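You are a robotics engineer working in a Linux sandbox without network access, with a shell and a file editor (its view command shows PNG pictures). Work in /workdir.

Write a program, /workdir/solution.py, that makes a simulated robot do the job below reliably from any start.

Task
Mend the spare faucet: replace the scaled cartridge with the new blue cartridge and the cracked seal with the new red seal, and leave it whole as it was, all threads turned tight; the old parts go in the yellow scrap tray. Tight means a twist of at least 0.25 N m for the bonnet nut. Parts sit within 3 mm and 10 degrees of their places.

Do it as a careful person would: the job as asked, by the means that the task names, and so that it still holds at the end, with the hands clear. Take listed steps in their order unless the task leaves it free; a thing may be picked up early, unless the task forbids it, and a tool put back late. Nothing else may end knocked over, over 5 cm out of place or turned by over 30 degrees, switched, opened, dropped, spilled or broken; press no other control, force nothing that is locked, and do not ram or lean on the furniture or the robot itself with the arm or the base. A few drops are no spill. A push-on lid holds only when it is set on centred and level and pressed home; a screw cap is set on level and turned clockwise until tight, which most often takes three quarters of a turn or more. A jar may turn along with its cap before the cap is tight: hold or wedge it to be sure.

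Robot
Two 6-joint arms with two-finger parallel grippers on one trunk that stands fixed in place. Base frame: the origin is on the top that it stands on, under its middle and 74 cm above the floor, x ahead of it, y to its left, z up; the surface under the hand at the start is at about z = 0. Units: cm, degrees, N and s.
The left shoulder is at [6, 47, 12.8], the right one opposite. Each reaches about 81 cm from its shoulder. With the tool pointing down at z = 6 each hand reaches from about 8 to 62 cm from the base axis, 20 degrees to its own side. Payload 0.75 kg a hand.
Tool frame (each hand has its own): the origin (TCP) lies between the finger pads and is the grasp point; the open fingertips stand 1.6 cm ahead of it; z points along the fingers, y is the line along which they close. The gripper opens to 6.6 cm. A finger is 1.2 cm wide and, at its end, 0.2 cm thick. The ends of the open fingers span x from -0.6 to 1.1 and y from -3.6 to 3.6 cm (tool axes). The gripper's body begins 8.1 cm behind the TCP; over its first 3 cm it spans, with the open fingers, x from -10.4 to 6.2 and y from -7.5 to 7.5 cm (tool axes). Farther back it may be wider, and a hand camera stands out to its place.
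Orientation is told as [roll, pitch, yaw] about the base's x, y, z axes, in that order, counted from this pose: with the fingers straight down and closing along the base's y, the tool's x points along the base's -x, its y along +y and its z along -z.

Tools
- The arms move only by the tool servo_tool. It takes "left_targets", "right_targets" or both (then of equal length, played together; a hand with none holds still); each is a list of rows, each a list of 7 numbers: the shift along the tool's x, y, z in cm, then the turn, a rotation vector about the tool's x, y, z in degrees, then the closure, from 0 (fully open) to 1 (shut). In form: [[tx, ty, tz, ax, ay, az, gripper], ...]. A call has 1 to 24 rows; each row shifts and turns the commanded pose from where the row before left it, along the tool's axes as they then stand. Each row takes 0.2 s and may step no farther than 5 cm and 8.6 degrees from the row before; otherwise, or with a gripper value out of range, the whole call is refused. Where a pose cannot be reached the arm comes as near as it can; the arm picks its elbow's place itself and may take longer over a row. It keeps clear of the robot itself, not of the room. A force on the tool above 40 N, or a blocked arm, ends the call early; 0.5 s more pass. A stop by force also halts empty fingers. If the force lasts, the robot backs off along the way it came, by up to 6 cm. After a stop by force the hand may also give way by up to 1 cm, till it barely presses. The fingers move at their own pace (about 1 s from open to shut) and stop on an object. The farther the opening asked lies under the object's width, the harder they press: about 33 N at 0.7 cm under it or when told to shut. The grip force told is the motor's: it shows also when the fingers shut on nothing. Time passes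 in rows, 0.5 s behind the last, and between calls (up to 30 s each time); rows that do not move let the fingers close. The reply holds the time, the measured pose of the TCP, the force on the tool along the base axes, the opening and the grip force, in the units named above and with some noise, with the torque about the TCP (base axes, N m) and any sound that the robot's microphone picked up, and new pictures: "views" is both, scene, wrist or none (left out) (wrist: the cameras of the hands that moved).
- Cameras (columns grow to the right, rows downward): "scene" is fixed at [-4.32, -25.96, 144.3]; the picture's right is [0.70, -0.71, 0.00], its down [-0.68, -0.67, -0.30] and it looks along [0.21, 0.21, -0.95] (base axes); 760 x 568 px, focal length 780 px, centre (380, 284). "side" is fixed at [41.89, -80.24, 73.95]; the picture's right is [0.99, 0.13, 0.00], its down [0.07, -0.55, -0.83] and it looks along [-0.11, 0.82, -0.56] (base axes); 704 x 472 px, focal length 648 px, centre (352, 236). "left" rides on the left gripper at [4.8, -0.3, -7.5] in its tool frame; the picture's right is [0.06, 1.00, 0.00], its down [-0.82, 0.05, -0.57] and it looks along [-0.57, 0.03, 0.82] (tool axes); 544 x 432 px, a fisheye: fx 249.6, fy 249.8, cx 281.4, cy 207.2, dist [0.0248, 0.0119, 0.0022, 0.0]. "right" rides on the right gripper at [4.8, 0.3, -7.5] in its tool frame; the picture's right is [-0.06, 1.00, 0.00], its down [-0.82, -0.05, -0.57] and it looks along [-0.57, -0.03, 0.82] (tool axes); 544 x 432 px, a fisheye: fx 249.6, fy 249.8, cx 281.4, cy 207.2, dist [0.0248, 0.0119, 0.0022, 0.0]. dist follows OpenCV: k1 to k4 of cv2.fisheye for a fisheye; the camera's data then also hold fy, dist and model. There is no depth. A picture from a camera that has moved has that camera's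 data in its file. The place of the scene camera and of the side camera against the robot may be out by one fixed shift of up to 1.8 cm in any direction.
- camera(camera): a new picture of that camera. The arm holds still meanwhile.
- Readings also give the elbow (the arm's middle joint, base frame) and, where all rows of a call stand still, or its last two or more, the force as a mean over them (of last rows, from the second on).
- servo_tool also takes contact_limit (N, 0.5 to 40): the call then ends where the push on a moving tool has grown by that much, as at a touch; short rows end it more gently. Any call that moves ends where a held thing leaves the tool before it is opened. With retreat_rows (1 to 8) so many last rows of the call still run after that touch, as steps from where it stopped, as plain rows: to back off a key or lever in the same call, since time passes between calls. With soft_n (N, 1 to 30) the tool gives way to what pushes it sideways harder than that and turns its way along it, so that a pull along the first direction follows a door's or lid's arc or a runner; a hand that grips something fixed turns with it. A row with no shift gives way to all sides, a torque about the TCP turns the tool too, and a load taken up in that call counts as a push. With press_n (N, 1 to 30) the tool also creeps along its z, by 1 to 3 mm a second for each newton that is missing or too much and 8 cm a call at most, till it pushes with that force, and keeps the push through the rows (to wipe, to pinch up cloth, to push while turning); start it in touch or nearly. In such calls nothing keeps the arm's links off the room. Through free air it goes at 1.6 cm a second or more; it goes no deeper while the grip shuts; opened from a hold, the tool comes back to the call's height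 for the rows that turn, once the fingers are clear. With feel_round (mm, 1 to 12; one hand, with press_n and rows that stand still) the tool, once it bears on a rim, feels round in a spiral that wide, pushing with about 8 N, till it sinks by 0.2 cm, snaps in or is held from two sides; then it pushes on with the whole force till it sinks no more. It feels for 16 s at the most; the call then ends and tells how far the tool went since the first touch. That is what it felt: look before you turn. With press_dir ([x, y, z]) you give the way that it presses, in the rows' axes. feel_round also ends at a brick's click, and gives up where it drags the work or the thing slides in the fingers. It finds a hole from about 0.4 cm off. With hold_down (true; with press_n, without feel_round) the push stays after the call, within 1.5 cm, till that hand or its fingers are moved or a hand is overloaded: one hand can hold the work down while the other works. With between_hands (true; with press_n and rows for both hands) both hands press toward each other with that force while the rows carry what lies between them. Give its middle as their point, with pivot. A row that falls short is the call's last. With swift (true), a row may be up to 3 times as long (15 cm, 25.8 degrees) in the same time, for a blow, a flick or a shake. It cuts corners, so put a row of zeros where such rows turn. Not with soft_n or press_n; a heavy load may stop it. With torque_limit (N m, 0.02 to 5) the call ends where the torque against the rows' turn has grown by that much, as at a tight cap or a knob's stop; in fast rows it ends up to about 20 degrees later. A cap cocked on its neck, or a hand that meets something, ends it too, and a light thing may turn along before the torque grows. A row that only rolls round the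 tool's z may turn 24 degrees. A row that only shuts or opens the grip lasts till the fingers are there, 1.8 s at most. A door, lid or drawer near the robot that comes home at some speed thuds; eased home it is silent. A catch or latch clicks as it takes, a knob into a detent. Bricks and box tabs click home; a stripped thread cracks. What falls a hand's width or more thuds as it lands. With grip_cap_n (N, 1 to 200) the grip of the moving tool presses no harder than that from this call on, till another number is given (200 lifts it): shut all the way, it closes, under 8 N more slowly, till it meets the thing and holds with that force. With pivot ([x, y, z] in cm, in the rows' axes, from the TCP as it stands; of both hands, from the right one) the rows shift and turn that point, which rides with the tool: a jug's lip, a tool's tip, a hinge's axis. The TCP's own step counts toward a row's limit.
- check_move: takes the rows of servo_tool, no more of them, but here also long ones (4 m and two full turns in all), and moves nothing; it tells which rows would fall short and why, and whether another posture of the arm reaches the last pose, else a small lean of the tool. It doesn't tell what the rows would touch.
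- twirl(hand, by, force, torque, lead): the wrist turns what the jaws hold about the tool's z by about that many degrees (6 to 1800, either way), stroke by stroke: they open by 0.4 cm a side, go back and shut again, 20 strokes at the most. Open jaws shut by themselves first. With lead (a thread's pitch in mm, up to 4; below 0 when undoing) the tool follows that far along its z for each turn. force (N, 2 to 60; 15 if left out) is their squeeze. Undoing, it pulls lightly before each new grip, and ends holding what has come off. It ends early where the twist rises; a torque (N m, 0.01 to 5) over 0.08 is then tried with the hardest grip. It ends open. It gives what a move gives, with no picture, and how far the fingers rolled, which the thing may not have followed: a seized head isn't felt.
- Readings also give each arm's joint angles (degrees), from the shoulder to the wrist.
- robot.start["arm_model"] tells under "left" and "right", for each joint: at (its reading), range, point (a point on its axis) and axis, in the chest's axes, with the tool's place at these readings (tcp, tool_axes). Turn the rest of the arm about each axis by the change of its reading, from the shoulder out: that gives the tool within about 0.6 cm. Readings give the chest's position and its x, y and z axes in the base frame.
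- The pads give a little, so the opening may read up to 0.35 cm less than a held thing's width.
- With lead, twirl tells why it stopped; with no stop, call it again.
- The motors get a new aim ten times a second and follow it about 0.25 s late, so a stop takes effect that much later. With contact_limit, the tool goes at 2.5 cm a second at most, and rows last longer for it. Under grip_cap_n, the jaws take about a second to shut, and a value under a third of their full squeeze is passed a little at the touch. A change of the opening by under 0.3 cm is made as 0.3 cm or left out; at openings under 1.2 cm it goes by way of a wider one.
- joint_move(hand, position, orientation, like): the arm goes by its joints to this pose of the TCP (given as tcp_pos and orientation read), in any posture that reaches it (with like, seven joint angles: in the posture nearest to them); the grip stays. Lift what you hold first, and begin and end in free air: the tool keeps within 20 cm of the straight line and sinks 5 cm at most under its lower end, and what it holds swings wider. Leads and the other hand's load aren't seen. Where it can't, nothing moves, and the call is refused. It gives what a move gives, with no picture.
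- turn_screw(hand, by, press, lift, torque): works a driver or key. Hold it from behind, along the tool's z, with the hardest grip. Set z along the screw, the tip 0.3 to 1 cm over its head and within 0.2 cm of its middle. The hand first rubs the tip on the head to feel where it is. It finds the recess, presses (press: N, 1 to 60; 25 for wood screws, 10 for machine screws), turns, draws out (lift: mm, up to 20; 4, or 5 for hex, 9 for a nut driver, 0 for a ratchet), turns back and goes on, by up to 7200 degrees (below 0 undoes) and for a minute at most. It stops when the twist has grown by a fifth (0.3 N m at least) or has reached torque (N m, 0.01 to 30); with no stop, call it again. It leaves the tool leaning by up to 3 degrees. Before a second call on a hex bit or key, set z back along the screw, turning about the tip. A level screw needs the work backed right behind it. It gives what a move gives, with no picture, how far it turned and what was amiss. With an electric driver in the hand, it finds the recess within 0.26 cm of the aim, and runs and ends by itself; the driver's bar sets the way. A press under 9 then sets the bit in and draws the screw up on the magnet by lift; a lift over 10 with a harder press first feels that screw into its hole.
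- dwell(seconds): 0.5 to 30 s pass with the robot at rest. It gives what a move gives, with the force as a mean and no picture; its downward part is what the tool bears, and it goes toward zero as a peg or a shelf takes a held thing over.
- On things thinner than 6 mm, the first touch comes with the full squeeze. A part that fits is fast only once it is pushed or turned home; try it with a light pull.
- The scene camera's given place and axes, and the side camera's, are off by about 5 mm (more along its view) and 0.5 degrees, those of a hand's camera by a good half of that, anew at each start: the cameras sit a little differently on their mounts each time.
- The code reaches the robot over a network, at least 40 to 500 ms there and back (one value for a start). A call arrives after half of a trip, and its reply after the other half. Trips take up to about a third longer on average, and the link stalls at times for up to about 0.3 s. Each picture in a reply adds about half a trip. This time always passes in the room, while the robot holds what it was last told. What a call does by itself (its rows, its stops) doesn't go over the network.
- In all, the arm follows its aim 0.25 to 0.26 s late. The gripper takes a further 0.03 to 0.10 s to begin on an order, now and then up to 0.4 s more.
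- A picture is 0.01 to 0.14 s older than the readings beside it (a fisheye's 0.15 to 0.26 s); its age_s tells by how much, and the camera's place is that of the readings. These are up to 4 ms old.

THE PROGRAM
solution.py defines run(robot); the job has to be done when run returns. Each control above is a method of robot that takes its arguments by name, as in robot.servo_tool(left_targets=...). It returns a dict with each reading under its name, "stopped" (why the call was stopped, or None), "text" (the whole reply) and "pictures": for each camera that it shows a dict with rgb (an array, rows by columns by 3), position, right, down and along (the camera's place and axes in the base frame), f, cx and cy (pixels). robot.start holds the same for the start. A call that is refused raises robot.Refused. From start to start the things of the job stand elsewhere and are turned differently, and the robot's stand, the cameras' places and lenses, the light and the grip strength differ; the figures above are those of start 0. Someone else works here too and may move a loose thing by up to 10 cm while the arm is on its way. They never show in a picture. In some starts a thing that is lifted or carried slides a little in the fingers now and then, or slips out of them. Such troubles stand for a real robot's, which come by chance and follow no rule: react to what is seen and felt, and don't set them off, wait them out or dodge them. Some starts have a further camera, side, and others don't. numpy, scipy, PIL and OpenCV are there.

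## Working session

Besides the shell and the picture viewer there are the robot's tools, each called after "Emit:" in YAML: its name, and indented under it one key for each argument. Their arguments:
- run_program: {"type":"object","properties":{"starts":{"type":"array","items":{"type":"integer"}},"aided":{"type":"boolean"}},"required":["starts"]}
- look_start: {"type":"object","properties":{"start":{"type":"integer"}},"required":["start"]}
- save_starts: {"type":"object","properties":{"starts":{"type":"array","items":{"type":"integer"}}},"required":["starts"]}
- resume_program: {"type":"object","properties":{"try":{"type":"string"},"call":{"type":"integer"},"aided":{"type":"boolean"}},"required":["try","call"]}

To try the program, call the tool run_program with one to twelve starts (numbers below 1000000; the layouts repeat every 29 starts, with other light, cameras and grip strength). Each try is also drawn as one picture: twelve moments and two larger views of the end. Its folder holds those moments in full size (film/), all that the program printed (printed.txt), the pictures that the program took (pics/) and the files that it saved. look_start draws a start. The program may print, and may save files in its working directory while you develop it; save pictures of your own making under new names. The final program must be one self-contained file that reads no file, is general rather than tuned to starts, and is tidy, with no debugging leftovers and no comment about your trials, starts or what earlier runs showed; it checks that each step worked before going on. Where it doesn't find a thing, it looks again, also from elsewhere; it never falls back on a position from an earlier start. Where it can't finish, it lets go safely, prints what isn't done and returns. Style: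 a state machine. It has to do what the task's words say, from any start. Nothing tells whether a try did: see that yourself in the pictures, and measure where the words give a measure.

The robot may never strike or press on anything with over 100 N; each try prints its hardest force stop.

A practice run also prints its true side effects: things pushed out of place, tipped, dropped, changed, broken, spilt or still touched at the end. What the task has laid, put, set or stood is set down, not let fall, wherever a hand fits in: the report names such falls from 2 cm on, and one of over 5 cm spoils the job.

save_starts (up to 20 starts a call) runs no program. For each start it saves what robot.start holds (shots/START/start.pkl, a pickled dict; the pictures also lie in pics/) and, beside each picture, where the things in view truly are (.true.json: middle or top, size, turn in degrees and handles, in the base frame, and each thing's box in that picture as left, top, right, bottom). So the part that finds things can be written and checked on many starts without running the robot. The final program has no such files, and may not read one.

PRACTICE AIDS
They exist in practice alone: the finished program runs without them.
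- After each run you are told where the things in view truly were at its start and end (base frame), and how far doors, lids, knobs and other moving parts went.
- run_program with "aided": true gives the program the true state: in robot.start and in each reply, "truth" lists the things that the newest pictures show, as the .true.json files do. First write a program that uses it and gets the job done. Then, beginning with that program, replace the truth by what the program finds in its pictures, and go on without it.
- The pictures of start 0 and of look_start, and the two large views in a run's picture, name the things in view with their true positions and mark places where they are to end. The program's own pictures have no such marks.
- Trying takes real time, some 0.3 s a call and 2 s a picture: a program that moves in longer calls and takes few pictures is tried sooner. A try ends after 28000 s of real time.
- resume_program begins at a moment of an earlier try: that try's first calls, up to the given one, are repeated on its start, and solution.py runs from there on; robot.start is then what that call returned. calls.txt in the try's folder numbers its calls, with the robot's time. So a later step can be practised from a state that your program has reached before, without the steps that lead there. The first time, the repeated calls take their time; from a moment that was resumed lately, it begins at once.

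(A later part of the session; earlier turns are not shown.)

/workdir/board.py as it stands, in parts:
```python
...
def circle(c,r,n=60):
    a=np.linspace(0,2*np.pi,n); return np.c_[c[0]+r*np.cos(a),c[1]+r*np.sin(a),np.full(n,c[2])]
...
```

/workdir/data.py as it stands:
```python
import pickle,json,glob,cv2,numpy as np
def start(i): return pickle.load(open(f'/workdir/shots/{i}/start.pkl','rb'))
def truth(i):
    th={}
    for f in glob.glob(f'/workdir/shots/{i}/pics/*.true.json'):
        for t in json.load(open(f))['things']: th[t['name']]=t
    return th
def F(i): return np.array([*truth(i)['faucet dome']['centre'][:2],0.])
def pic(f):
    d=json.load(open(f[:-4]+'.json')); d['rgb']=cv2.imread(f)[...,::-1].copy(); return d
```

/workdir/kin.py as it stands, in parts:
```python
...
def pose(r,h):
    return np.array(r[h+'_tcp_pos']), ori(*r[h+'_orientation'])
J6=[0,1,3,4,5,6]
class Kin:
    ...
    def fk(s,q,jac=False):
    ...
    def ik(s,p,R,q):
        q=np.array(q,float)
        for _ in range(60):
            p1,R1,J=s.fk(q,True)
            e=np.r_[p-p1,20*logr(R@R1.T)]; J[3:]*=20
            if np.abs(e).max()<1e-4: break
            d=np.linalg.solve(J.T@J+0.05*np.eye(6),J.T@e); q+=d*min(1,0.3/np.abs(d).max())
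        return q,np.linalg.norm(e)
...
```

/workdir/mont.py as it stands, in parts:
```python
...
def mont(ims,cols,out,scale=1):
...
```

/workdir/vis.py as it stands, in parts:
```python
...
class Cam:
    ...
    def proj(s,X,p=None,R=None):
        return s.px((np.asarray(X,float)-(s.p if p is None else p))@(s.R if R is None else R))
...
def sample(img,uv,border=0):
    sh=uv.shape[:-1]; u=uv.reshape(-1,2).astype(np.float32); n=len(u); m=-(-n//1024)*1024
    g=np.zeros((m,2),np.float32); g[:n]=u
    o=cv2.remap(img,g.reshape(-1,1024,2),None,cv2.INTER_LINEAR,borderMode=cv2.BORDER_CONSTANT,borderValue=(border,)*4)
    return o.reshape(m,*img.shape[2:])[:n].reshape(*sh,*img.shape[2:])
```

View /workdir/pics/m.png

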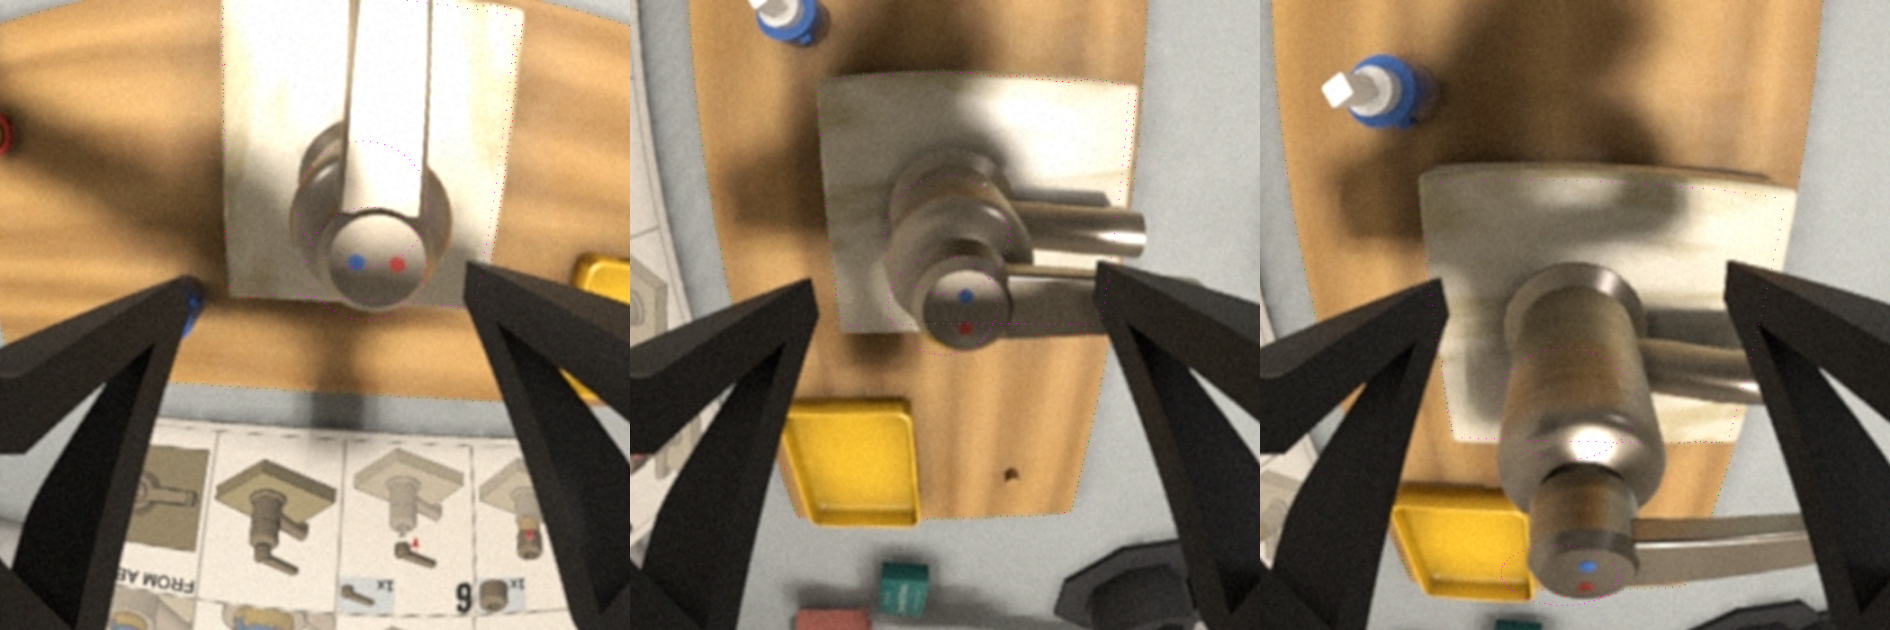

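```bash
cd /workdir; cat > t1.py <<'EOF'
from data import *; from board import *; from mont import mont
import time, board
np.set_printoptions(precision=2,suppress=True,linewidth=200)
cams=[]
for i in range(29):
    s=start(i)
    for c in ('left','right'):
        cam=Cam(s['pictures'][c]); cam.p=cam.p-F(i); cam.tag=(i,c)
        if abs(cam.p[1])<25: cams.append(cam)
for f in sorted(glob.glob('runs/003_start1/pics/0[56]*right.png')):
    cam=Cam(pic(f)); cam.p=cam.p-F(1); cam.tag=f[-13:-4]; cams.append(cam)
plate=[-10,7,-7.5,7.5,3.3]
fs=[fit(c,c.p,c.R,span=7.5,plate=plate,ranges=(12,6,6,3)) for c in cams]
H=np.zeros((9,9));g=np.zeros(9)
for c,f in zip(cams[:-3],fs):
    P,N,k,n=f['P'],f['N'],f['kind'],f['n']; J=jac(c,P,n,f['p'],f['R']); G=-J[:,:3]
    u=c.proj(P,f['p'],f['R'])-c.c; r2=(u**2).sum(1)/250**2
    A=np.c_[G[:,2]*k,(G*N).sum(1)*k,1-k,k,(u*n).sum(1)/100,(u*n).sum(1)/100*r2,n[:,0],n[:,1],(P[:,2]==0)*G[:,2]]
    w=1/(1+(f['r']/0.8)**2)**2; Ji=np.linalg.inv(J.T@(J*w[:,None])+np.diag([.1]*3+[10]*3))
    B=A-J@Ji@(J.T@(A*w[:,None])); h=B.T@(B*w[:,None]); gg=B.T@(w*f['r']); H+=h;g+=gg
    ix=[2,3,4,6,7]
    if cams.index(c)%4==0 or isinstance(c.tag,str):
        hi=np.linalg.inv(h[np.ix_(ix,ix)]+1e-3*np.eye(5)); d=hi@gg[ix]; rr=f['r']-B[:,ix]@d
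        print(c.tag,d,'sd',0.3*np.sqrt(np.diag(hi)),np.sqrt(np.average(f['r']**2,weights=w)).round(2),np.sqrt(np.average(rr**2,weights=w)).round(2))
for ix in ([0,1,2,3,4,5,6,7,8],[0,2,3],[0,2,3,4],[0,1,2,3],[0]):
    hi=np.linalg.inv(H[np.ix_(ix,ix)]+1e-3*np.eye(len(ix)));print(ix,hi@g[ix],0.3*np.sqrt(np.diag(hi)),g[ix]@hi@g[ix])
# residual picture
ims=[]
for k in (1,2,-9,-7):
    c,f=cams[k],fs[k]; im=c.rgb[...,::-1].copy()
    for e,n,r in zip(f['e'],f['n'],f['r']): cv2.line(im,tuple(np.round(e).astype(int).tolist()),tuple(np.round(e+n*r*15).astype(int).tolist()),(255,0,255),1)
    ims.append(im[:320])
mont(ims,2,'pics/m.png',1.3)
EOF
python3 t1.py
```

```text
(0, 'left') [-0.37 -1.1  -1.18  1.14 -2.65] sd [0.34 0.47 1.03 5.14 4.21] 0.24 0.15
(2, 'right') [-0.28 -1.18 -0.32  3.68  0.38] sd [0.32 0.38 0.78 3.9  2.57] 0.19 0.11
(4, 'right') [-0.38 -0.96 -0.51  0.7  -1.  ] sd [0.35 0.4  0.5  3.85 2.38] 0.2 0.11
(7, 'right') [ 0.14 -1.38  0.18 -0.79  1.91] sd [0.31 0.37 0.51 3.65 2.1 ] 0.19 0.11
(9, 'right') [-0.08 -1.41 -0.19  4.98 -1.58] sd [0.62 0.56 0.82 5.7  3.29] 0.3 0.23
(11, 'right') [-0.05  0.15 -1.26  3.81 -5.18] sd [0.26 0.27 0.66 3.64 2.74] 0.22 0.19
(14, 'left') [ 1.16 -1.93 -0.89 -5.79  0.1 ] sd [0.36 0.51 0.64 3.89 2.42] 0.23 0.18
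(16, 'right') [-0.24 -0.05 -0.45  2.05 -4.75] sd [0.31 0.29 0.41 3.62 1.96] 0.23 0.2
(18, 'right') [-0.61 -0.44 -1.1   3.2  -3.94] sd [0.33 0.38 0.87 4.75 3.37] 0.23 0.15
(20, 'right') [-0.25  0.11 -1.47  5.37 -7.76] sd [0.3  0.3  0.65 4.89 3.02] 0.23 0.18
(23, 'right') [-0.82  0.44 -1.05  2.34 -6.82] sd [0.26 0.26 0.6  4.28 2.51] 0.23 0.16
(25, 'right') [-0.48 -0.84 -0.91  8.16 -4.37] sd [0.26 0.31 0.42 2.4  1.5 ] 0.22 0.15
(27, 'right') [-0.39  0.39 -1.17  4.09 -7.57] sd [0.25 0.24 0.48 4.22 2.65] 0.23 0.2
056_right [-0.28 -0.42  0.58  0.99  0.69] sd [0.73 0.64 0.28 1.33 2.48] 0.3 0.25
057_right [ 1.01 -1.54  0.27  5.87 -1.12] sd [0.52 0.46 0.3  2.98 1.84] 0.32 0.24
058_right [ 1.88 -2.19 -1.98  0.85  8.45] sd [0.69 0.58 0.96 1.58 2.95] 0.26 0.21
060_right [-1.8   0.32 -0.68  2.99  3.  ] sd [3.44 1.88 2.64 1.66 7.25] 0.22 0.17
062_right [-2.68 -1.72  0.73 -0.43  0.81] sd [7.81 3.76 4.53 4.2  9.06] 0.17 0.09
063_right [-10.29  -0.52   3.38  -2.99   5.86] sd [7.16 4.82 4.22 4.5  8.94] 0.21 0.18
[0, 1, 2, 3, 4, 5, 6, 7, 8] [ 0.34  0.21 -0.17 -1.   -0.05 -0.24  1.14 -1.11 -0.41] [0.02 0.01 0.04 0.08 0.08 0.04 0.2  0.22 0.27] 228.22914606341084
[0, 2, 3] [ 0.41 -0.14  0.47] [0.01 0.02 0.03] 184.97882560536314
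[0, 2, 3, 4] [ 0.42 -0.14  0.49 -0.14] [0.01 0.02 0.03 0.03] 186.64081047809256
[0, 1, 2, 3] [ 0.41  0.2  -0.24 -0.79] [0.01 0.01 0.02 0.08] 213.57036694996765
[0] [0.24] [0.01] 163.5879065620865
```

View /workdir/pics/m.png

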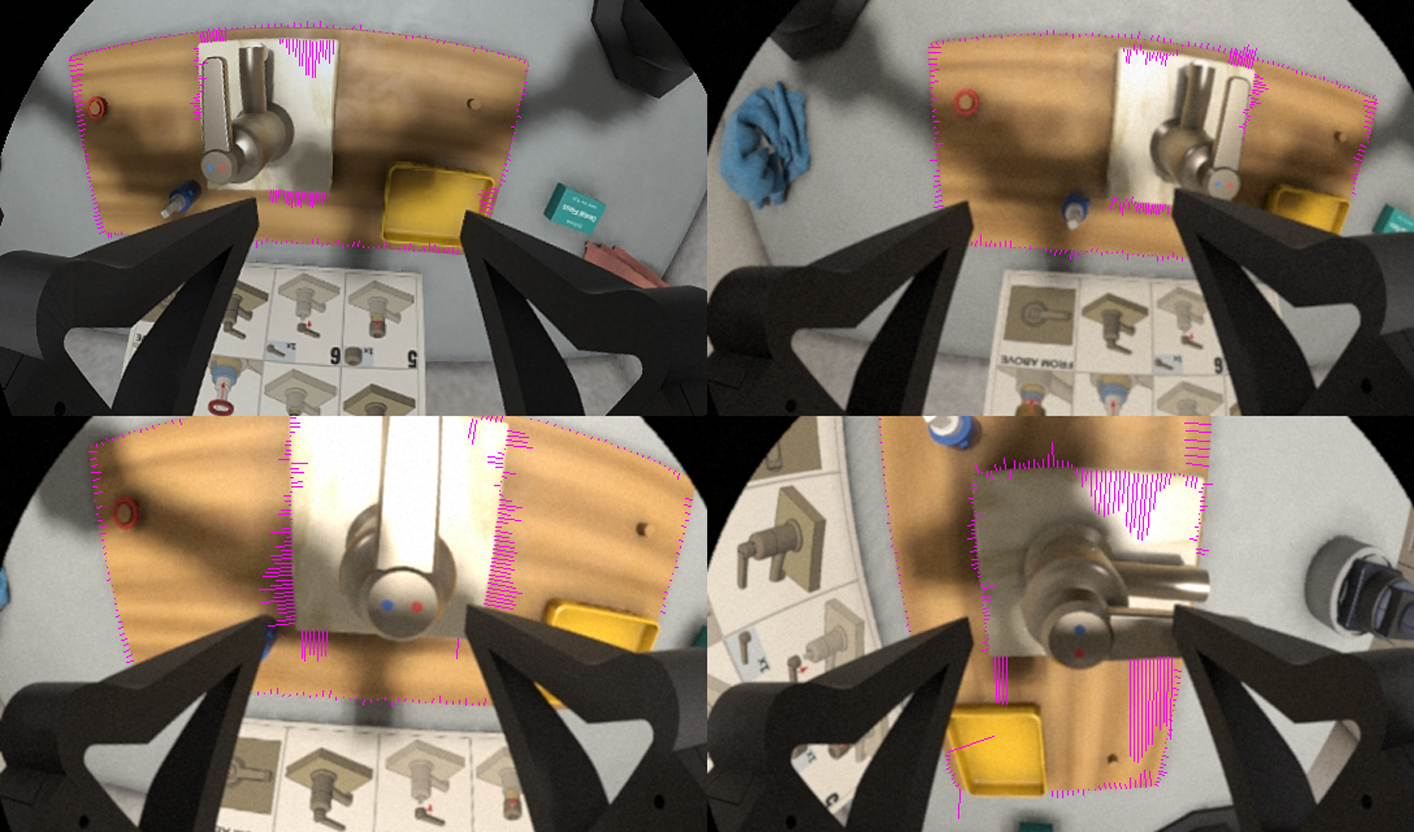

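```bash
cd /workdir; python3 -c "
import cv2; from mont import mont
d='runs/003_start1/pics/'
def cr(f,x,y,w=110,h=80,k=4): return cv2.resize(cv2.imread(d+f+'_right.png')[y:y+h,x:x+w],None,fx=k,fy=k,interpolation=cv2.INTER_CUBIC)
mont([cr('058',300,20),cr('063',240,170),cr('060',170,70),cr('060',120,10),cr('063',230,135),cr('067',150,130),cr('067',330,120),cr('069',230,130)],4,'pics/m.png')
"
```

```text
(no output)
```

View /workdir/pics/m.png

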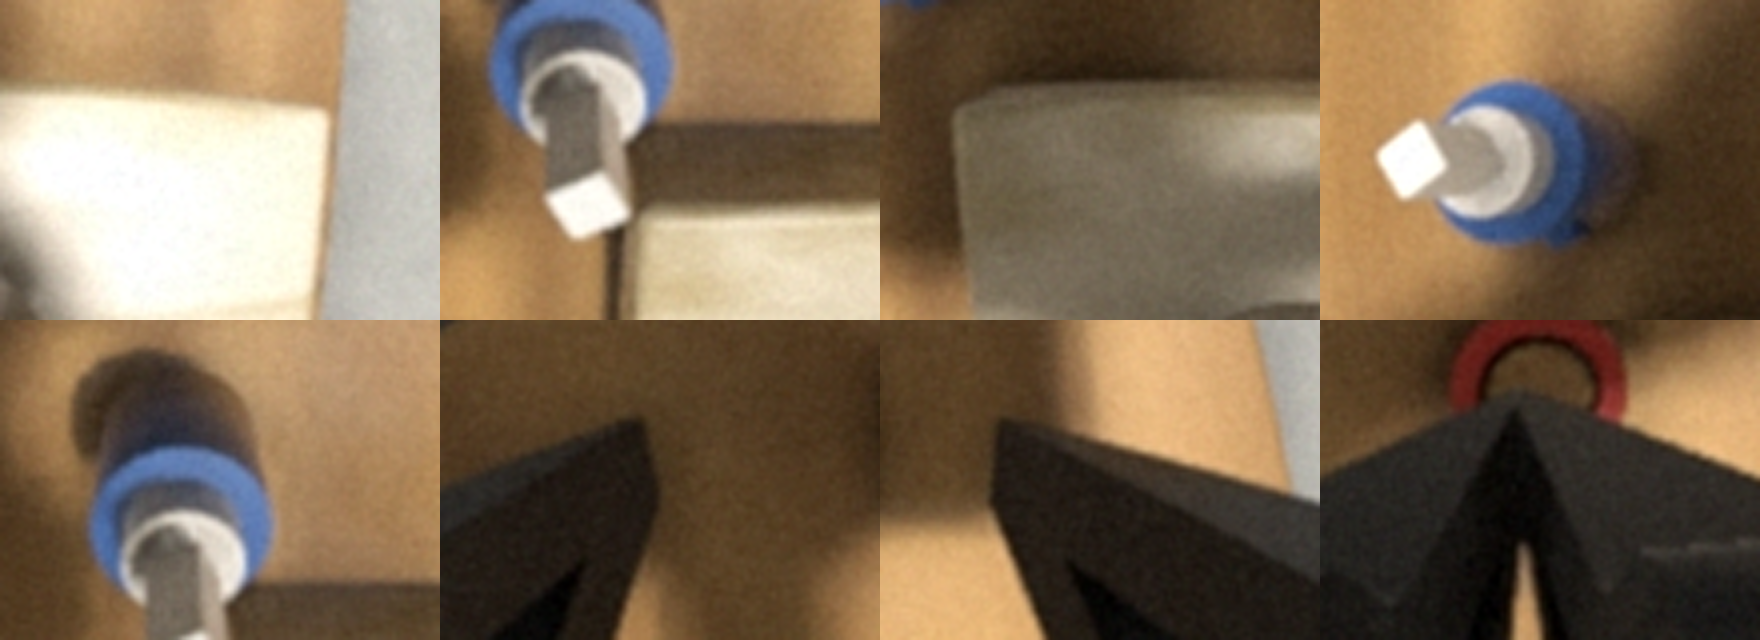

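```bash
cd /workdir; python3 -c "
from kin import *
import pickle,glob
np.set_printoptions(precision=3,suppress=True,linewidth=200)
st,log=pickle.load(open('runs/004_start1/log.pkl','rb'))
K=Kin(st,'right'); E=[];T=[]
for tag,C,r in log[1:]:
    qr=np.radians(np.array(r['right_joint angles'])[J6])
    qc,_=K.ik(*C,qr); qm,_=K.ik(*pose(r,'right'),qr)
    p,R,J=K.fk(qm,True); J[:3]/=100
    T.append(J.T@np.r_[r['right_wrist_force'],r['right_ft_torque']]); E.append(np.degrees(qc-qm))
E=np.array(E);T=np.array(T)
for j in range(6):
    a,b=np.polyfit(E[:,j],T[:,j],1); print(j,'Nm/deg',round(a,3),'bias',round(b,3),'res deg',(np.std(T[:,j]-a*E[:,j]-b)/abs(a)).round(3),'range',E[:,j].min().round(2),E[:,j].max().round(2),np.corrcoef(E[:,j],T[:,j])[0,1].round(2))
"
cat > fing.py <<'EOF'
import numpy as np, cv2
from vis import *
from kin import pose
# corners of one finger (tool frame; y is measured outward from the pad): outer edge, tip corner, tip corner, inner edge
FING=np.array([[1.4,1.6,0.0],[1.0,0,1.6],[0.1,0,1.6],[-0.6,0.05,-1.0]])
def finger_edges(half,M):
    P=[];T=[];seg=[]
    for s in (-1,1):
        C=(M+[0,half,0])*[1,s,1]
        for k,(a,b,n,m) in enumerate(((1,0,14,0.12),(1,2,8,0.2),(2,3,14,0.08))):
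            t=np.linspace(m,1-(m if k==1 else 0),n)[:,None]; P.append(C[a]*(1-t)+C[b]*t)
            T.append(np.tile((C[b]-C[a])*s*(-1 if k==0 else 1),(n,1))); seg+=[(s,k,float(x)) for x in t[:,0]]
    return np.vstack(P),np.vstack(T),np.array(seg)
def fit_fingers(cam,c0,Rc,half,M=None,wide=True):
    M=FING if M is None else M
    P,T,seg=finger_edges(half,M)
    v=np.log(cv2.GaussianBlur(cam.rgb.max(-1).astype(np.float32),(0,0),0.8)+15); lin=cam.rgb.astype(np.float32).mean(-1)
    def geo(c):
        u=cam.proj(P,c,Rc); t=cam.proj(P+0.01*T,c,Rc)-u; n=np.c_[-t[:,1],t[:,0]]; return u,n/np.linalg.norm(n,axis=1)[:,None]
    c=c0.copy()
    if wide:
        u,n=geo(c); a=np.arange(-0.7,0.71,0.07); D=np.stack(np.meshgrid(a,a,a[::2]),-1).reshape(-1,3)
        G=np.stack([(cam.proj(P,c+e*1e-3,Rc)-u)*1e3 for e in np.eye(3)],-1); U=u+np.einsum('pij,wj->wpi',G,D)
        i=sample(v,U-2.5*n); s=np.clip(sample(v,U+2.5*n)-i,-0.3,0.7).sum(1)-0.5*i.sum(1); c=c+D[s.argmax()]
    for it in range(3):
        u,n=geo(c); t=np.arange(-4,4.1,0.5); pr=sample(lin,u[:,None]+t[None,:,None]*n[:,None])
        g=np.maximum(pr[:,2:]-pr[:,:-2],0); g=np.maximum(g-0.4*g.max(1,keepdims=True),0); r=(g*t[1:-1]).sum(1)/(g.sum(1)+1e-6)
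        con=pr[:,-3:].mean(1)-pr[:,:3].mean(1); w=np.clip(con/25,0,1)**2/(1+(r/(2 if it==0 else 0.8))**2)
        J=np.stack([((cam.proj(P,c+e*1e-3,Rc)-u)*n).sum(1)*1e3 for e in np.eye(3)],1)
        H=J.T@(J*w[:,None])+np.eye(3); d=np.linalg.solve(H,J.T@(w*r)); c=c+d; e=u+r[:,None]*n; r=r-J@d
    return dict(c=c,e=e,n=n,w=w,r=r,H=H)
def mount(cam,r,h):
    p,R=pose(r,h); return R.T@(cam.p-p),R.T@cam.R
EOF
cat > t2.py <<'EOF'
from data import *; from fing import *; from mont import mont
from scipy.optimize import least_squares
np.set_printoptions(precision=3,suppress=True,linewidth=200)
D=[]
for i in range(29):
    s=start(i)
    for h in ('left','right'):
        cam=Cam(s['pictures'][h]); D.append((cam,*mount(cam,s,h),s[h+'_width']/2,i,h))
for k in (0,1): print('mount',np.mean([d[1] for d in D[k::2]],0),np.std([d[1] for d in D[k::2]],0),np.mean([d[2] for d in D[k::2]],0).T.round(4).tolist())
cam,c0,Rc,half,_,_=D[3]
obs=np.array([[[150,176],[200.5,155],[204.5,173.5],[188,232]],[[410,163],[360,145],[357.5,165],[379,222]]])
def res(x):
    M=x[:12].reshape(4,3); o=[(cam.proj((M+[0,half,0])*[1,s,1],c0+[0,x[12],0],Rc)-obs[k]).ravel() for k,s in enumerate((-1,1))]
    return np.r_[np.concatenate(o),(M[:,1]-FING[:,1])*50]
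x=least_squares(res,np.r_[FING.ravel(),0]).x; M=x[:12].reshape(4,3); print(M,x[12])
for it in range(4):
    fs=[fit_fingers(d[0],d[1],d[2],d[3],M) for d in D]
    off=np.array([f['c']-d[1] for f,d in zip(fs,D)]); print('mean',off.mean(0),'sd',off.std(0),'rms',np.mean([np.sqrt(np.average(f['r']**2,weights=f['w'])) for f in fs]))
    def res(x):
        o=[np.sqrt(f['w'])*((f['e']-d[0].proj(finger_edges(d[3],x.reshape(4,3))[0],f['c'],d[2]))*f['n']).sum(1) for f,d in zip(fs,D)]
        return np.r_[np.concatenate(o),(x-M.ravel())*np.tile([10,1000,10],4)]
    M=least_squares(res,M.ravel()).x.reshape(4,3); M[:,[0,2]]-=off.mean(0)[[0,2]]
print(M.round(3).tolist()); print(off[0::2].mean(0),off[1::2].mean(0)); print(np.linalg.norm(off,axis=1).round(2)); print([round(f['w'].sum()) for f in fs])
ims=[]
for k in (3,19,37,8):
    im=cv2.resize(D[k][0].rgb[...,::-1],None,fx=3,fy=3,interpolation=cv2.INTER_CUBIC)
    for u in D[k][0].proj(finger_edges(D[k][3],M)[0],fs[k]['c'],D[k][2]): cv2.circle(im,tuple(np.round(u*3+1).astype(int).tolist()),1,(255,0,255),-1)
    ims.append(im[400:760,400:1300])
mont(ims,2,'pics/m.png',0.8)
EOF
python3 t2.py
```

```text
0 Nm/deg -0.369 bias 0.043 res deg 0.658 range -0.21 0.33 -0.13
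1 Nm/deg -0.726 bias 0.169 res deg 0.951 range -1.3 0.67 -0.32
2 Nm/deg -1.23 bias -0.079 res deg 1.342 range -0.82 0.37 -0.12
3 Nm/deg -0.297 bias -0.054 res deg 0.398 range -0.61 0.12 -0.33
4 Nm/deg -1.949 bias 0.231 res deg 0.486 range -0.53 0.47 -0.39
5 Nm/deg -0.028 bias 0.0 res deg 0.775 range -0.72 0.73 -0.22
mount [ 4.766 -0.288 -7.496] [0.028 0.024 0.015] [[0.0599, 0.9982, 0.0001], [-0.8168, 0.0491, -0.5748], [-0.5737, 0.0343, 0.8183]]
mount [ 4.768  0.28  -7.529] [0.031 0.029 0.02 ] [[-0.0597, 0.9982, 0.0003], [-0.8169, -0.0487, -0.5748], [-0.5737, -0.0345, 0.8183]]
[[ 1.034  1.599  0.297]
 [ 1.067  0.001  1.89 ]
 [ 0.16  -0.     1.912]
 [-0.58   0.051 -1.08 ]] 0.03533430122297536
mean [0.175 0.017 0.207] sd [0.225 0.155 0.274] rms 0.6106006342387054
mean [-0.004  0.017  0.005] sd [0.226 0.156 0.277] rms 0.29357148365905206
mean [-0.001  0.017  0.   ] sd [0.226 0.155 0.277] rms 0.2750001968262663
mean [-0.     0.017  0.001] sd [0.225 0.156 0.277] rms 0.27230461995207533
[[1.108, 1.599, -0.501], [0.876, 0.0, 1.614], [-0.161, -0.001, 1.617], [-0.722, 0.052, -1.141]]
[ 0.01   0.016 -0.037] [-0.01   0.018  0.038]
[0.19 0.42 0.26 0.42 0.14 0.4  0.37 0.21 0.36 0.37 0.32 0.23 0.25 0.15 0.35 0.32 0.14 0.23 0.76 0.25 0.1  0.33 0.62 0.24 0.84 0.34 0.68 0.38 0.19 0.46 0.27 0.23 0.52 0.2  0.2  0.26 0.23 0.21 0.34
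 0.17 0.59 0.31 0.08 0.41 0.5  0.37 0.37 0.12 0.69 0.42 0.65 0.28 0.65 0.25 0.28 0.59 0.39 0.35]
[57, 58, 63, 60, 60, 63, 66, 62, 66, 62, 66, 58, 65, 65, 58, 64, 64, 63, 66, 62, 66, 64, 63, 63, 67, 66, 60, 59, 65, 61, 55, 61, 62, 68, 68, 65, 67, 65, 59, 66, 59, 62, 63, 67, 60, 64, 60, 63, 65, 65, 63, 66, 66, 65, 59, 63, 66, 66]
```

View /workdir/pics/m.png

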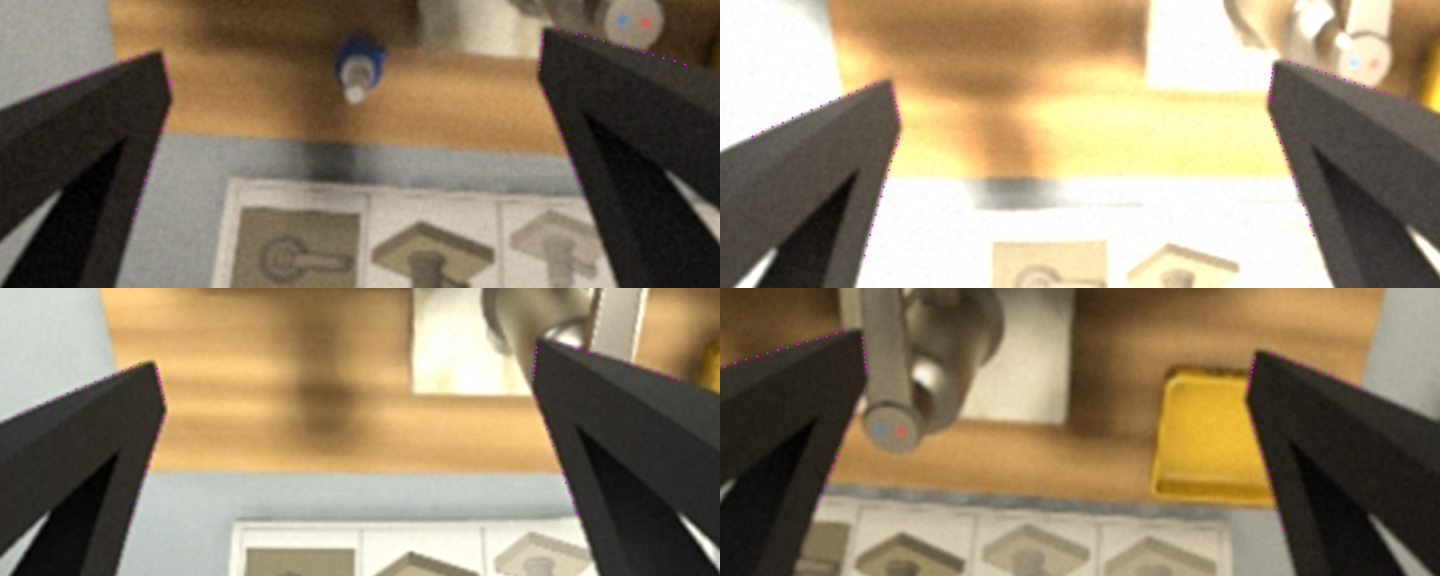

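```bash
cd /workdir; sed -i 's/^FING=.*/FING=np.array([[1.108,1.6,-0.501],[0.876,0.0,1.614],[-0.161,0.0,1.617],[-0.722,0.052,-1.141]])/' fing.py; python3 -c "
from kin import *
import pickle,glob
np.set_printoptions(precision=2,suppress=True,linewidth=200,formatter={'float':lambda x:'%5.2f'%x})
st,log=pickle.load(open('runs/004_start1/log.pkl','rb'))
K=Kin(st,'right'); q0=None
for tag,C,r in log[1:66]:
    qr=np.radians(np.array(r['right_joint angles'])[J6])
    qc,_=K.ik(*C,qr); qm,_=K.ik(*pose(r,'right'),qr)
    if q0 is None: q0=qc
    p,R,J=K.fk(qm,True); J[:3]/=100
    T=J.T@np.r_[r['right_wrist_force'],r['right_ft_torque']]
    print(tag and '%d %5.2f'%tag,np.degrees(qm-q0),T,np.array(r['right_tcp_pos'])-C[0])
"
```

```text
None [-0.05 -0.32 -0.23  0.03  0.25  0.15] [-0.15 -1.46 -1.70 -0.15 -0.47  0.02] [ 0.00 -0.05  0.37]
0  0.15 [-0.05 -0.32 -0.15  0.03  0.17  0.15] [-0.06 -0.76  0.03 -0.07  0.48 -0.00] [ 0.10 -0.12  0.33]
0  0.30 [-0.03 -0.34  0.26  0.04 -0.32 -0.03] [ 0.08 -0.69 -1.90 -0.04 -1.04 -0.01] [ 0.19 -0.16  0.13]
0  0.45 [ 0.19 -0.26  0.14  0.03 -0.18 -0.01] [ 0.06 -0.03  0.31 -0.02  0.18 -0.04] [ 0.15 -0.12  0.13]
0  0.60 [ 0.36 -0.25  0.15  0.03 -0.20 -0.04] [ 0.18 -0.31 -0.43  0.00 -0.09 -0.01] [ 0.14 -0.11  0.12]
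0  0.75 [ 0.56 -0.27  0.21  0.03 -0.24 -0.04] [-0.47 -0.51 -0.75 -0.25 -0.20  0.02] [ 0.11 -0.10  0.10]
0  0.90 [ 0.70 -0.22  0.20  0.03 -0.28 -0.00] [-0.44 -0.96 -2.36 -0.20 -1.25  0.02] [ 0.12 -0.08  0.07]
0  1.05 [ 0.96 -0.26  0.26  0.03 -0.30  0.06] [-0.45 -0.46 -0.96 -0.23 -0.50 -0.02] [ 0.04 -0.05  0.07]
0  1.20 [ 0.98 -0.26  0.31  0.03 -0.35  0.08] [-0.01 -1.27 -2.34 -0.02 -1.06  0.01] [ 0.13 -0.11  0.04]
0  1.05 [ 1.02 -0.30  0.46  0.03 -0.45  0.02] [ 0.28 -0.52 -1.33  0.07 -0.77 -0.02] [-0.01 -0.04  0.00]
0  0.90 [ 1.02 -0.33  0.50  0.03 -0.47  0.02] [ 0.25  0.17  0.47  0.12  0.13  0.03] [-0.12  0.02  0.00]
0  0.75 [ 0.96 -0.34  0.51  0.03 -0.47 -0.04] [ 0.21  0.15  0.53  0.12  0.37  0.03] [-0.17  0.05  0.00]
0  0.60 [ 0.59 -0.33  0.46  0.03 -0.43 -0.11] [ 0.15  0.34  0.80  0.05  0.37 -0.00] [-0.03 -0.04  0.02]
0  0.45 [ 0.59 -0.33  0.46  0.03 -0.43 -0.11] [-0.13  0.67  2.42 -0.09  1.46  0.01] [-0.13  0.03  0.02]
0  0.30 [ 0.51 -0.27  0.33  0.02 -0.26 -0.09] [-0.40  0.88  3.12 -0.15  1.91  0.05] [-0.18  0.05  0.04]
0  0.15 [ 0.35 -0.26  0.35  0.02 -0.29 -0.05] [ 0.37 -0.27  0.30  0.12  0.45 -0.02] [-0.16  0.05  0.02]
0  0.00 [ 0.18 -0.29  0.42  0.02 -0.33 -0.12] [ 0.26  0.23  0.78  0.07  0.56 -0.00] [-0.16  0.03  0.01]
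0 -0.15 [-0.04 -0.30  0.41  0.02 -0.31 -0.14] [-0.01 -0.35  0.54 -0.03  0.68  0.03] [-0.12 -0.00  0.02]
0 -0.30 [-0.10 -0.30  0.43  0.02 -0.33 -0.10] [ 0.62  0.33  0.88  0.25  0.44  0.02] [-0.17  0.04  0.01]
0 -0.45 [-0.32 -0.25  0.33  0.02 -0.27 -0.12] [ 0.28  0.77  1.93  0.04  1.03  0.01] [-0.12  0.03  0.03]
0 -0.60 [-0.53 -0.28  0.39  0.02 -0.30 -0.13] [-0.10  1.09  2.12 -0.12  0.99 -0.00] [-0.09 -0.02  0.02]
0 -0.75 [-0.60 -0.26  0.37  0.02 -0.31 -0.10] [-0.32 -0.27 -0.43 -0.18 -0.12 -0.03] [-0.13  0.03  0.01]
0 -0.90 [-0.82 -0.30  0.42  0.02 -0.31 -0.12] [-0.13  1.02  2.22 -0.10  1.14  0.02] [-0.10 -0.02  0.02]
0 -1.05 [-0.98 -0.24  0.30  0.02 -0.26 -0.08] [ 0.33 -0.59  0.40  0.13  0.69  0.02] [-0.07  0.00  0.03]
0 -1.20 [-1.17 -0.24  0.34  0.02 -0.30 -0.27] [-0.17  0.21  1.33 -0.13  1.01 -0.02] [-0.05 -0.02  0.01]
0 -0.60 [-0.79 -0.23  0.33  0.02 -0.30 -0.09] [ 0.21  1.05  2.51  0.01  1.37 -0.02] [ 0.09 -0.12  0.01]
0  0.00 [-0.18 -0.20  0.25  0.02 -0.24 -0.08] [ 0.21  0.85  1.55  0.07  0.69 -0.01] [ 0.10 -0.10  0.03]
1  0.15 [-0.17 -0.20  0.24  0.02 -0.24 -0.07] [-0.33  0.13  0.56 -0.21  0.47 -0.02] [ 0.08 -0.10  0.15]
1  0.30 [-0.04 -0.24  0.29  0.01 -0.14  0.06] [ 0.22  0.64  2.55  0.18  1.59 -0.03] [-0.04 -0.11  0.28]
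1  0.45 [-0.07 -0.16  0.33  0.00 -0.17  0.03] [ 0.17 -0.47  0.96  0.16  1.21 -0.01] [-0.03 -0.13  0.31]
1  0.60 [-0.07  0.24  0.26  0.06  0.01  0.03] [ 0.58  0.99  3.60  0.14  2.23 -0.03] [-0.05 -0.13  0.15]
1  0.75 [-0.08  0.27  0.21  0.06  0.03  0.02] [ 0.12 -0.19  1.29 -0.04  1.31  0.02] [-0.04 -0.13  0.27]
1  0.90 [-0.06  0.25  0.22  0.07 -0.16  0.04] [-0.15 -0.81  0.20 -0.18  0.76  0.01] [-0.03 -0.09  0.40]
1  1.05 [-0.06  0.38  0.21  0.08 -0.38  0.04] [-0.13 -1.37 -0.79 -0.15  0.22  0.01] [ 0.01 -0.02  0.42]
1  1.20 [-0.08  0.80  0.21  0.12 -0.09  0.02] [-0.01  0.46  2.18  0.00  1.39  0.02] [-0.03 -0.08  0.21]
1  1.05 [-0.07  0.91  0.03  0.13 -0.13  0.03] [ 0.03 -0.80 -1.66  0.01 -0.78  0.00] [ 0.02  0.01  0.09]
1  0.90 [-0.06  0.91  0.04  0.12 -0.04  0.04] [ 0.11  0.21  1.29 -0.01  0.77  0.00] [ 0.01 -0.01 -0.03]
1  0.75 [-0.09  0.84  0.13  0.11  0.04  0.01] [-0.68  0.86  1.71 -0.38  0.76 -0.03] [-0.00 -0.06 -0.14]
1  0.60 [-0.09  0.81  0.15  0.12 -0.05  0.01] [ 0.08 -0.55 -1.97  0.07 -1.16 -0.04] [ 0.01 -0.03 -0.25]
1  0.45 [-0.07  0.87  0.18  0.13 -0.23  0.03] [-0.02  0.45 -1.54  0.08 -1.62 -0.00] [ 0.04  0.04 -0.42]
1  0.30 [-0.07  0.82  0.24  0.11 -0.04  0.03] [ 0.23  1.44  1.11  0.16 -0.03 -0.05] [ 0.00 -0.03 -0.53]
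1  0.15 [-0.07  0.83  0.02  0.13 -0.04  0.03] [ 0.53  0.45 -1.71  0.15 -1.49 -0.03] [ 0.05  0.06 -0.55]
1  0.00 [-0.08  0.82  0.03  0.14 -0.13  0.02] [-0.07  0.46 -1.61 -0.14 -1.57  0.01] [ 0.08  0.09 -0.66]
1 -0.15 [-0.08  0.77  0.06  0.14 -0.12  0.02] [ 0.24  1.17 -0.37  0.01 -1.12 -0.03] [ 0.08  0.08 -0.76]
1 -0.30 [-0.08  0.71  0.12  0.14 -0.11  0.02] [ 0.22  0.68 -2.19  0.00 -2.01  0.04] [ 0.07  0.08 -0.86]
1 -0.45 [-0.08  0.71  0.08  0.14 -0.07  0.02] [ 0.01  1.13 -1.33 -0.12 -1.75  0.01] [ 0.08  0.09 -0.95]
1 -0.60 [-0.07  0.70  0.03  0.13  0.08  0.03] [ 0.56  1.75 -0.13  0.12 -1.21  0.02] [ 0.07  0.08 -1.04]
1 -0.75 [-0.06  0.10  0.06  0.11 -0.25  0.04] [ 0.20 -0.34 -3.61  0.13 -2.62 -0.02] [ 0.10  0.13 -0.70]
1 -0.90 [-0.05 -0.01  0.16  0.11 -0.25  0.04] [ 0.21  1.21 -0.20  0.12 -0.97  0.01] [ 0.08  0.10 -0.79]
1 -1.05 [-0.05 -0.01  0.12  0.11 -0.21  0.04] [-0.40  0.65 -2.05 -0.15 -2.10  0.03] [ 0.09  0.12 -0.89]
1 -1.20 [-0.05 -0.10  0.09  0.12 -0.18  0.05] [ 0.11  0.93 -2.22 -0.02 -2.36  0.02] [ 0.09  0.13 -0.92]
1 -0.60 [-0.03 -0.24  0.36  0.23 -0.40  0.06] [ 0.16 -0.41 -2.62 -0.06 -2.01 -0.00] [-0.01  0.08 -0.47]
1  0.00 [-0.07 -0.19  0.34  0.31 -0.23  0.03] [-0.28 -1.39 -2.80 -0.16 -1.41  0.01] [-0.08 -0.02 -0.03]
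2  0.15 [-0.09 -0.21  0.54  0.27 -0.01  0.00] [ 0.17  0.38  1.04  0.15  0.49 -0.02] [-0.11 -0.12 -0.04]
2  0.30 [-0.09 -0.24  0.59  0.27 -0.02  0.01] [-0.08 -0.19 -0.45  0.08 -0.26  0.01] [-0.09 -0.08  0.04]
2  0.45 [-0.10 -0.22  0.57  0.27 -0.02 -0.00] [ 0.04 -0.25 -0.57  0.12 -0.36  0.03] [-0.05 -0.04  0.11]
2  0.60 [-0.09 -0.24  0.59  0.27 -0.02  0.01] [ 0.04 -0.76 -1.79  0.12 -0.98 -0.01] [-0.03  0.01  0.19]
2  0.75 [-0.06 -0.22  0.58  0.16  0.05  0.04] [-0.33  0.49  1.27 -0.04  0.62  0.01] [ 0.00  0.02  0.26]
2  0.90 [-0.06 -0.22  0.60  0.16  0.04  0.04] [ 0.01 -0.98 -0.91  0.10 -0.12 -0.01] [ 0.04  0.06  0.33]
2  1.05 [-0.04 -0.24  0.84  0.16 -0.09  0.06] [ 0.21 -1.46 -2.00  0.21 -0.68 -0.01] [ 0.03  0.08  0.30]
2  1.20 [-0.08 -0.19  0.83  0.15 -0.02  0.02] [-0.11 -1.39 -1.61  0.04 -0.39 -0.00] [ 0.08  0.09  0.34]
2  1.05 [-0.09 -0.21  0.89  0.15 -0.07  0.01] [-0.26 -0.86 -0.67  0.01 -0.04  0.03] [ 0.05  0.04  0.25]
2  0.90 [-0.07 -0.20  0.88  0.13  0.14  0.03] [ 0.41  0.91  2.37  0.22  1.36 -0.03] [-0.02 -0.06  0.17]
2  0.75 [-0.09 -0.16  0.76  0.13  0.21  0.01] [ 0.30  1.09  3.31  0.07  1.92 -0.00] [-0.04 -0.09  0.12]
2  0.60 [-0.08 -0.14  0.53  0.14  0.33  0.02] [-0.03  1.18  3.68 -0.04  2.20  0.01] [-0.05 -0.09  0.15]
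```

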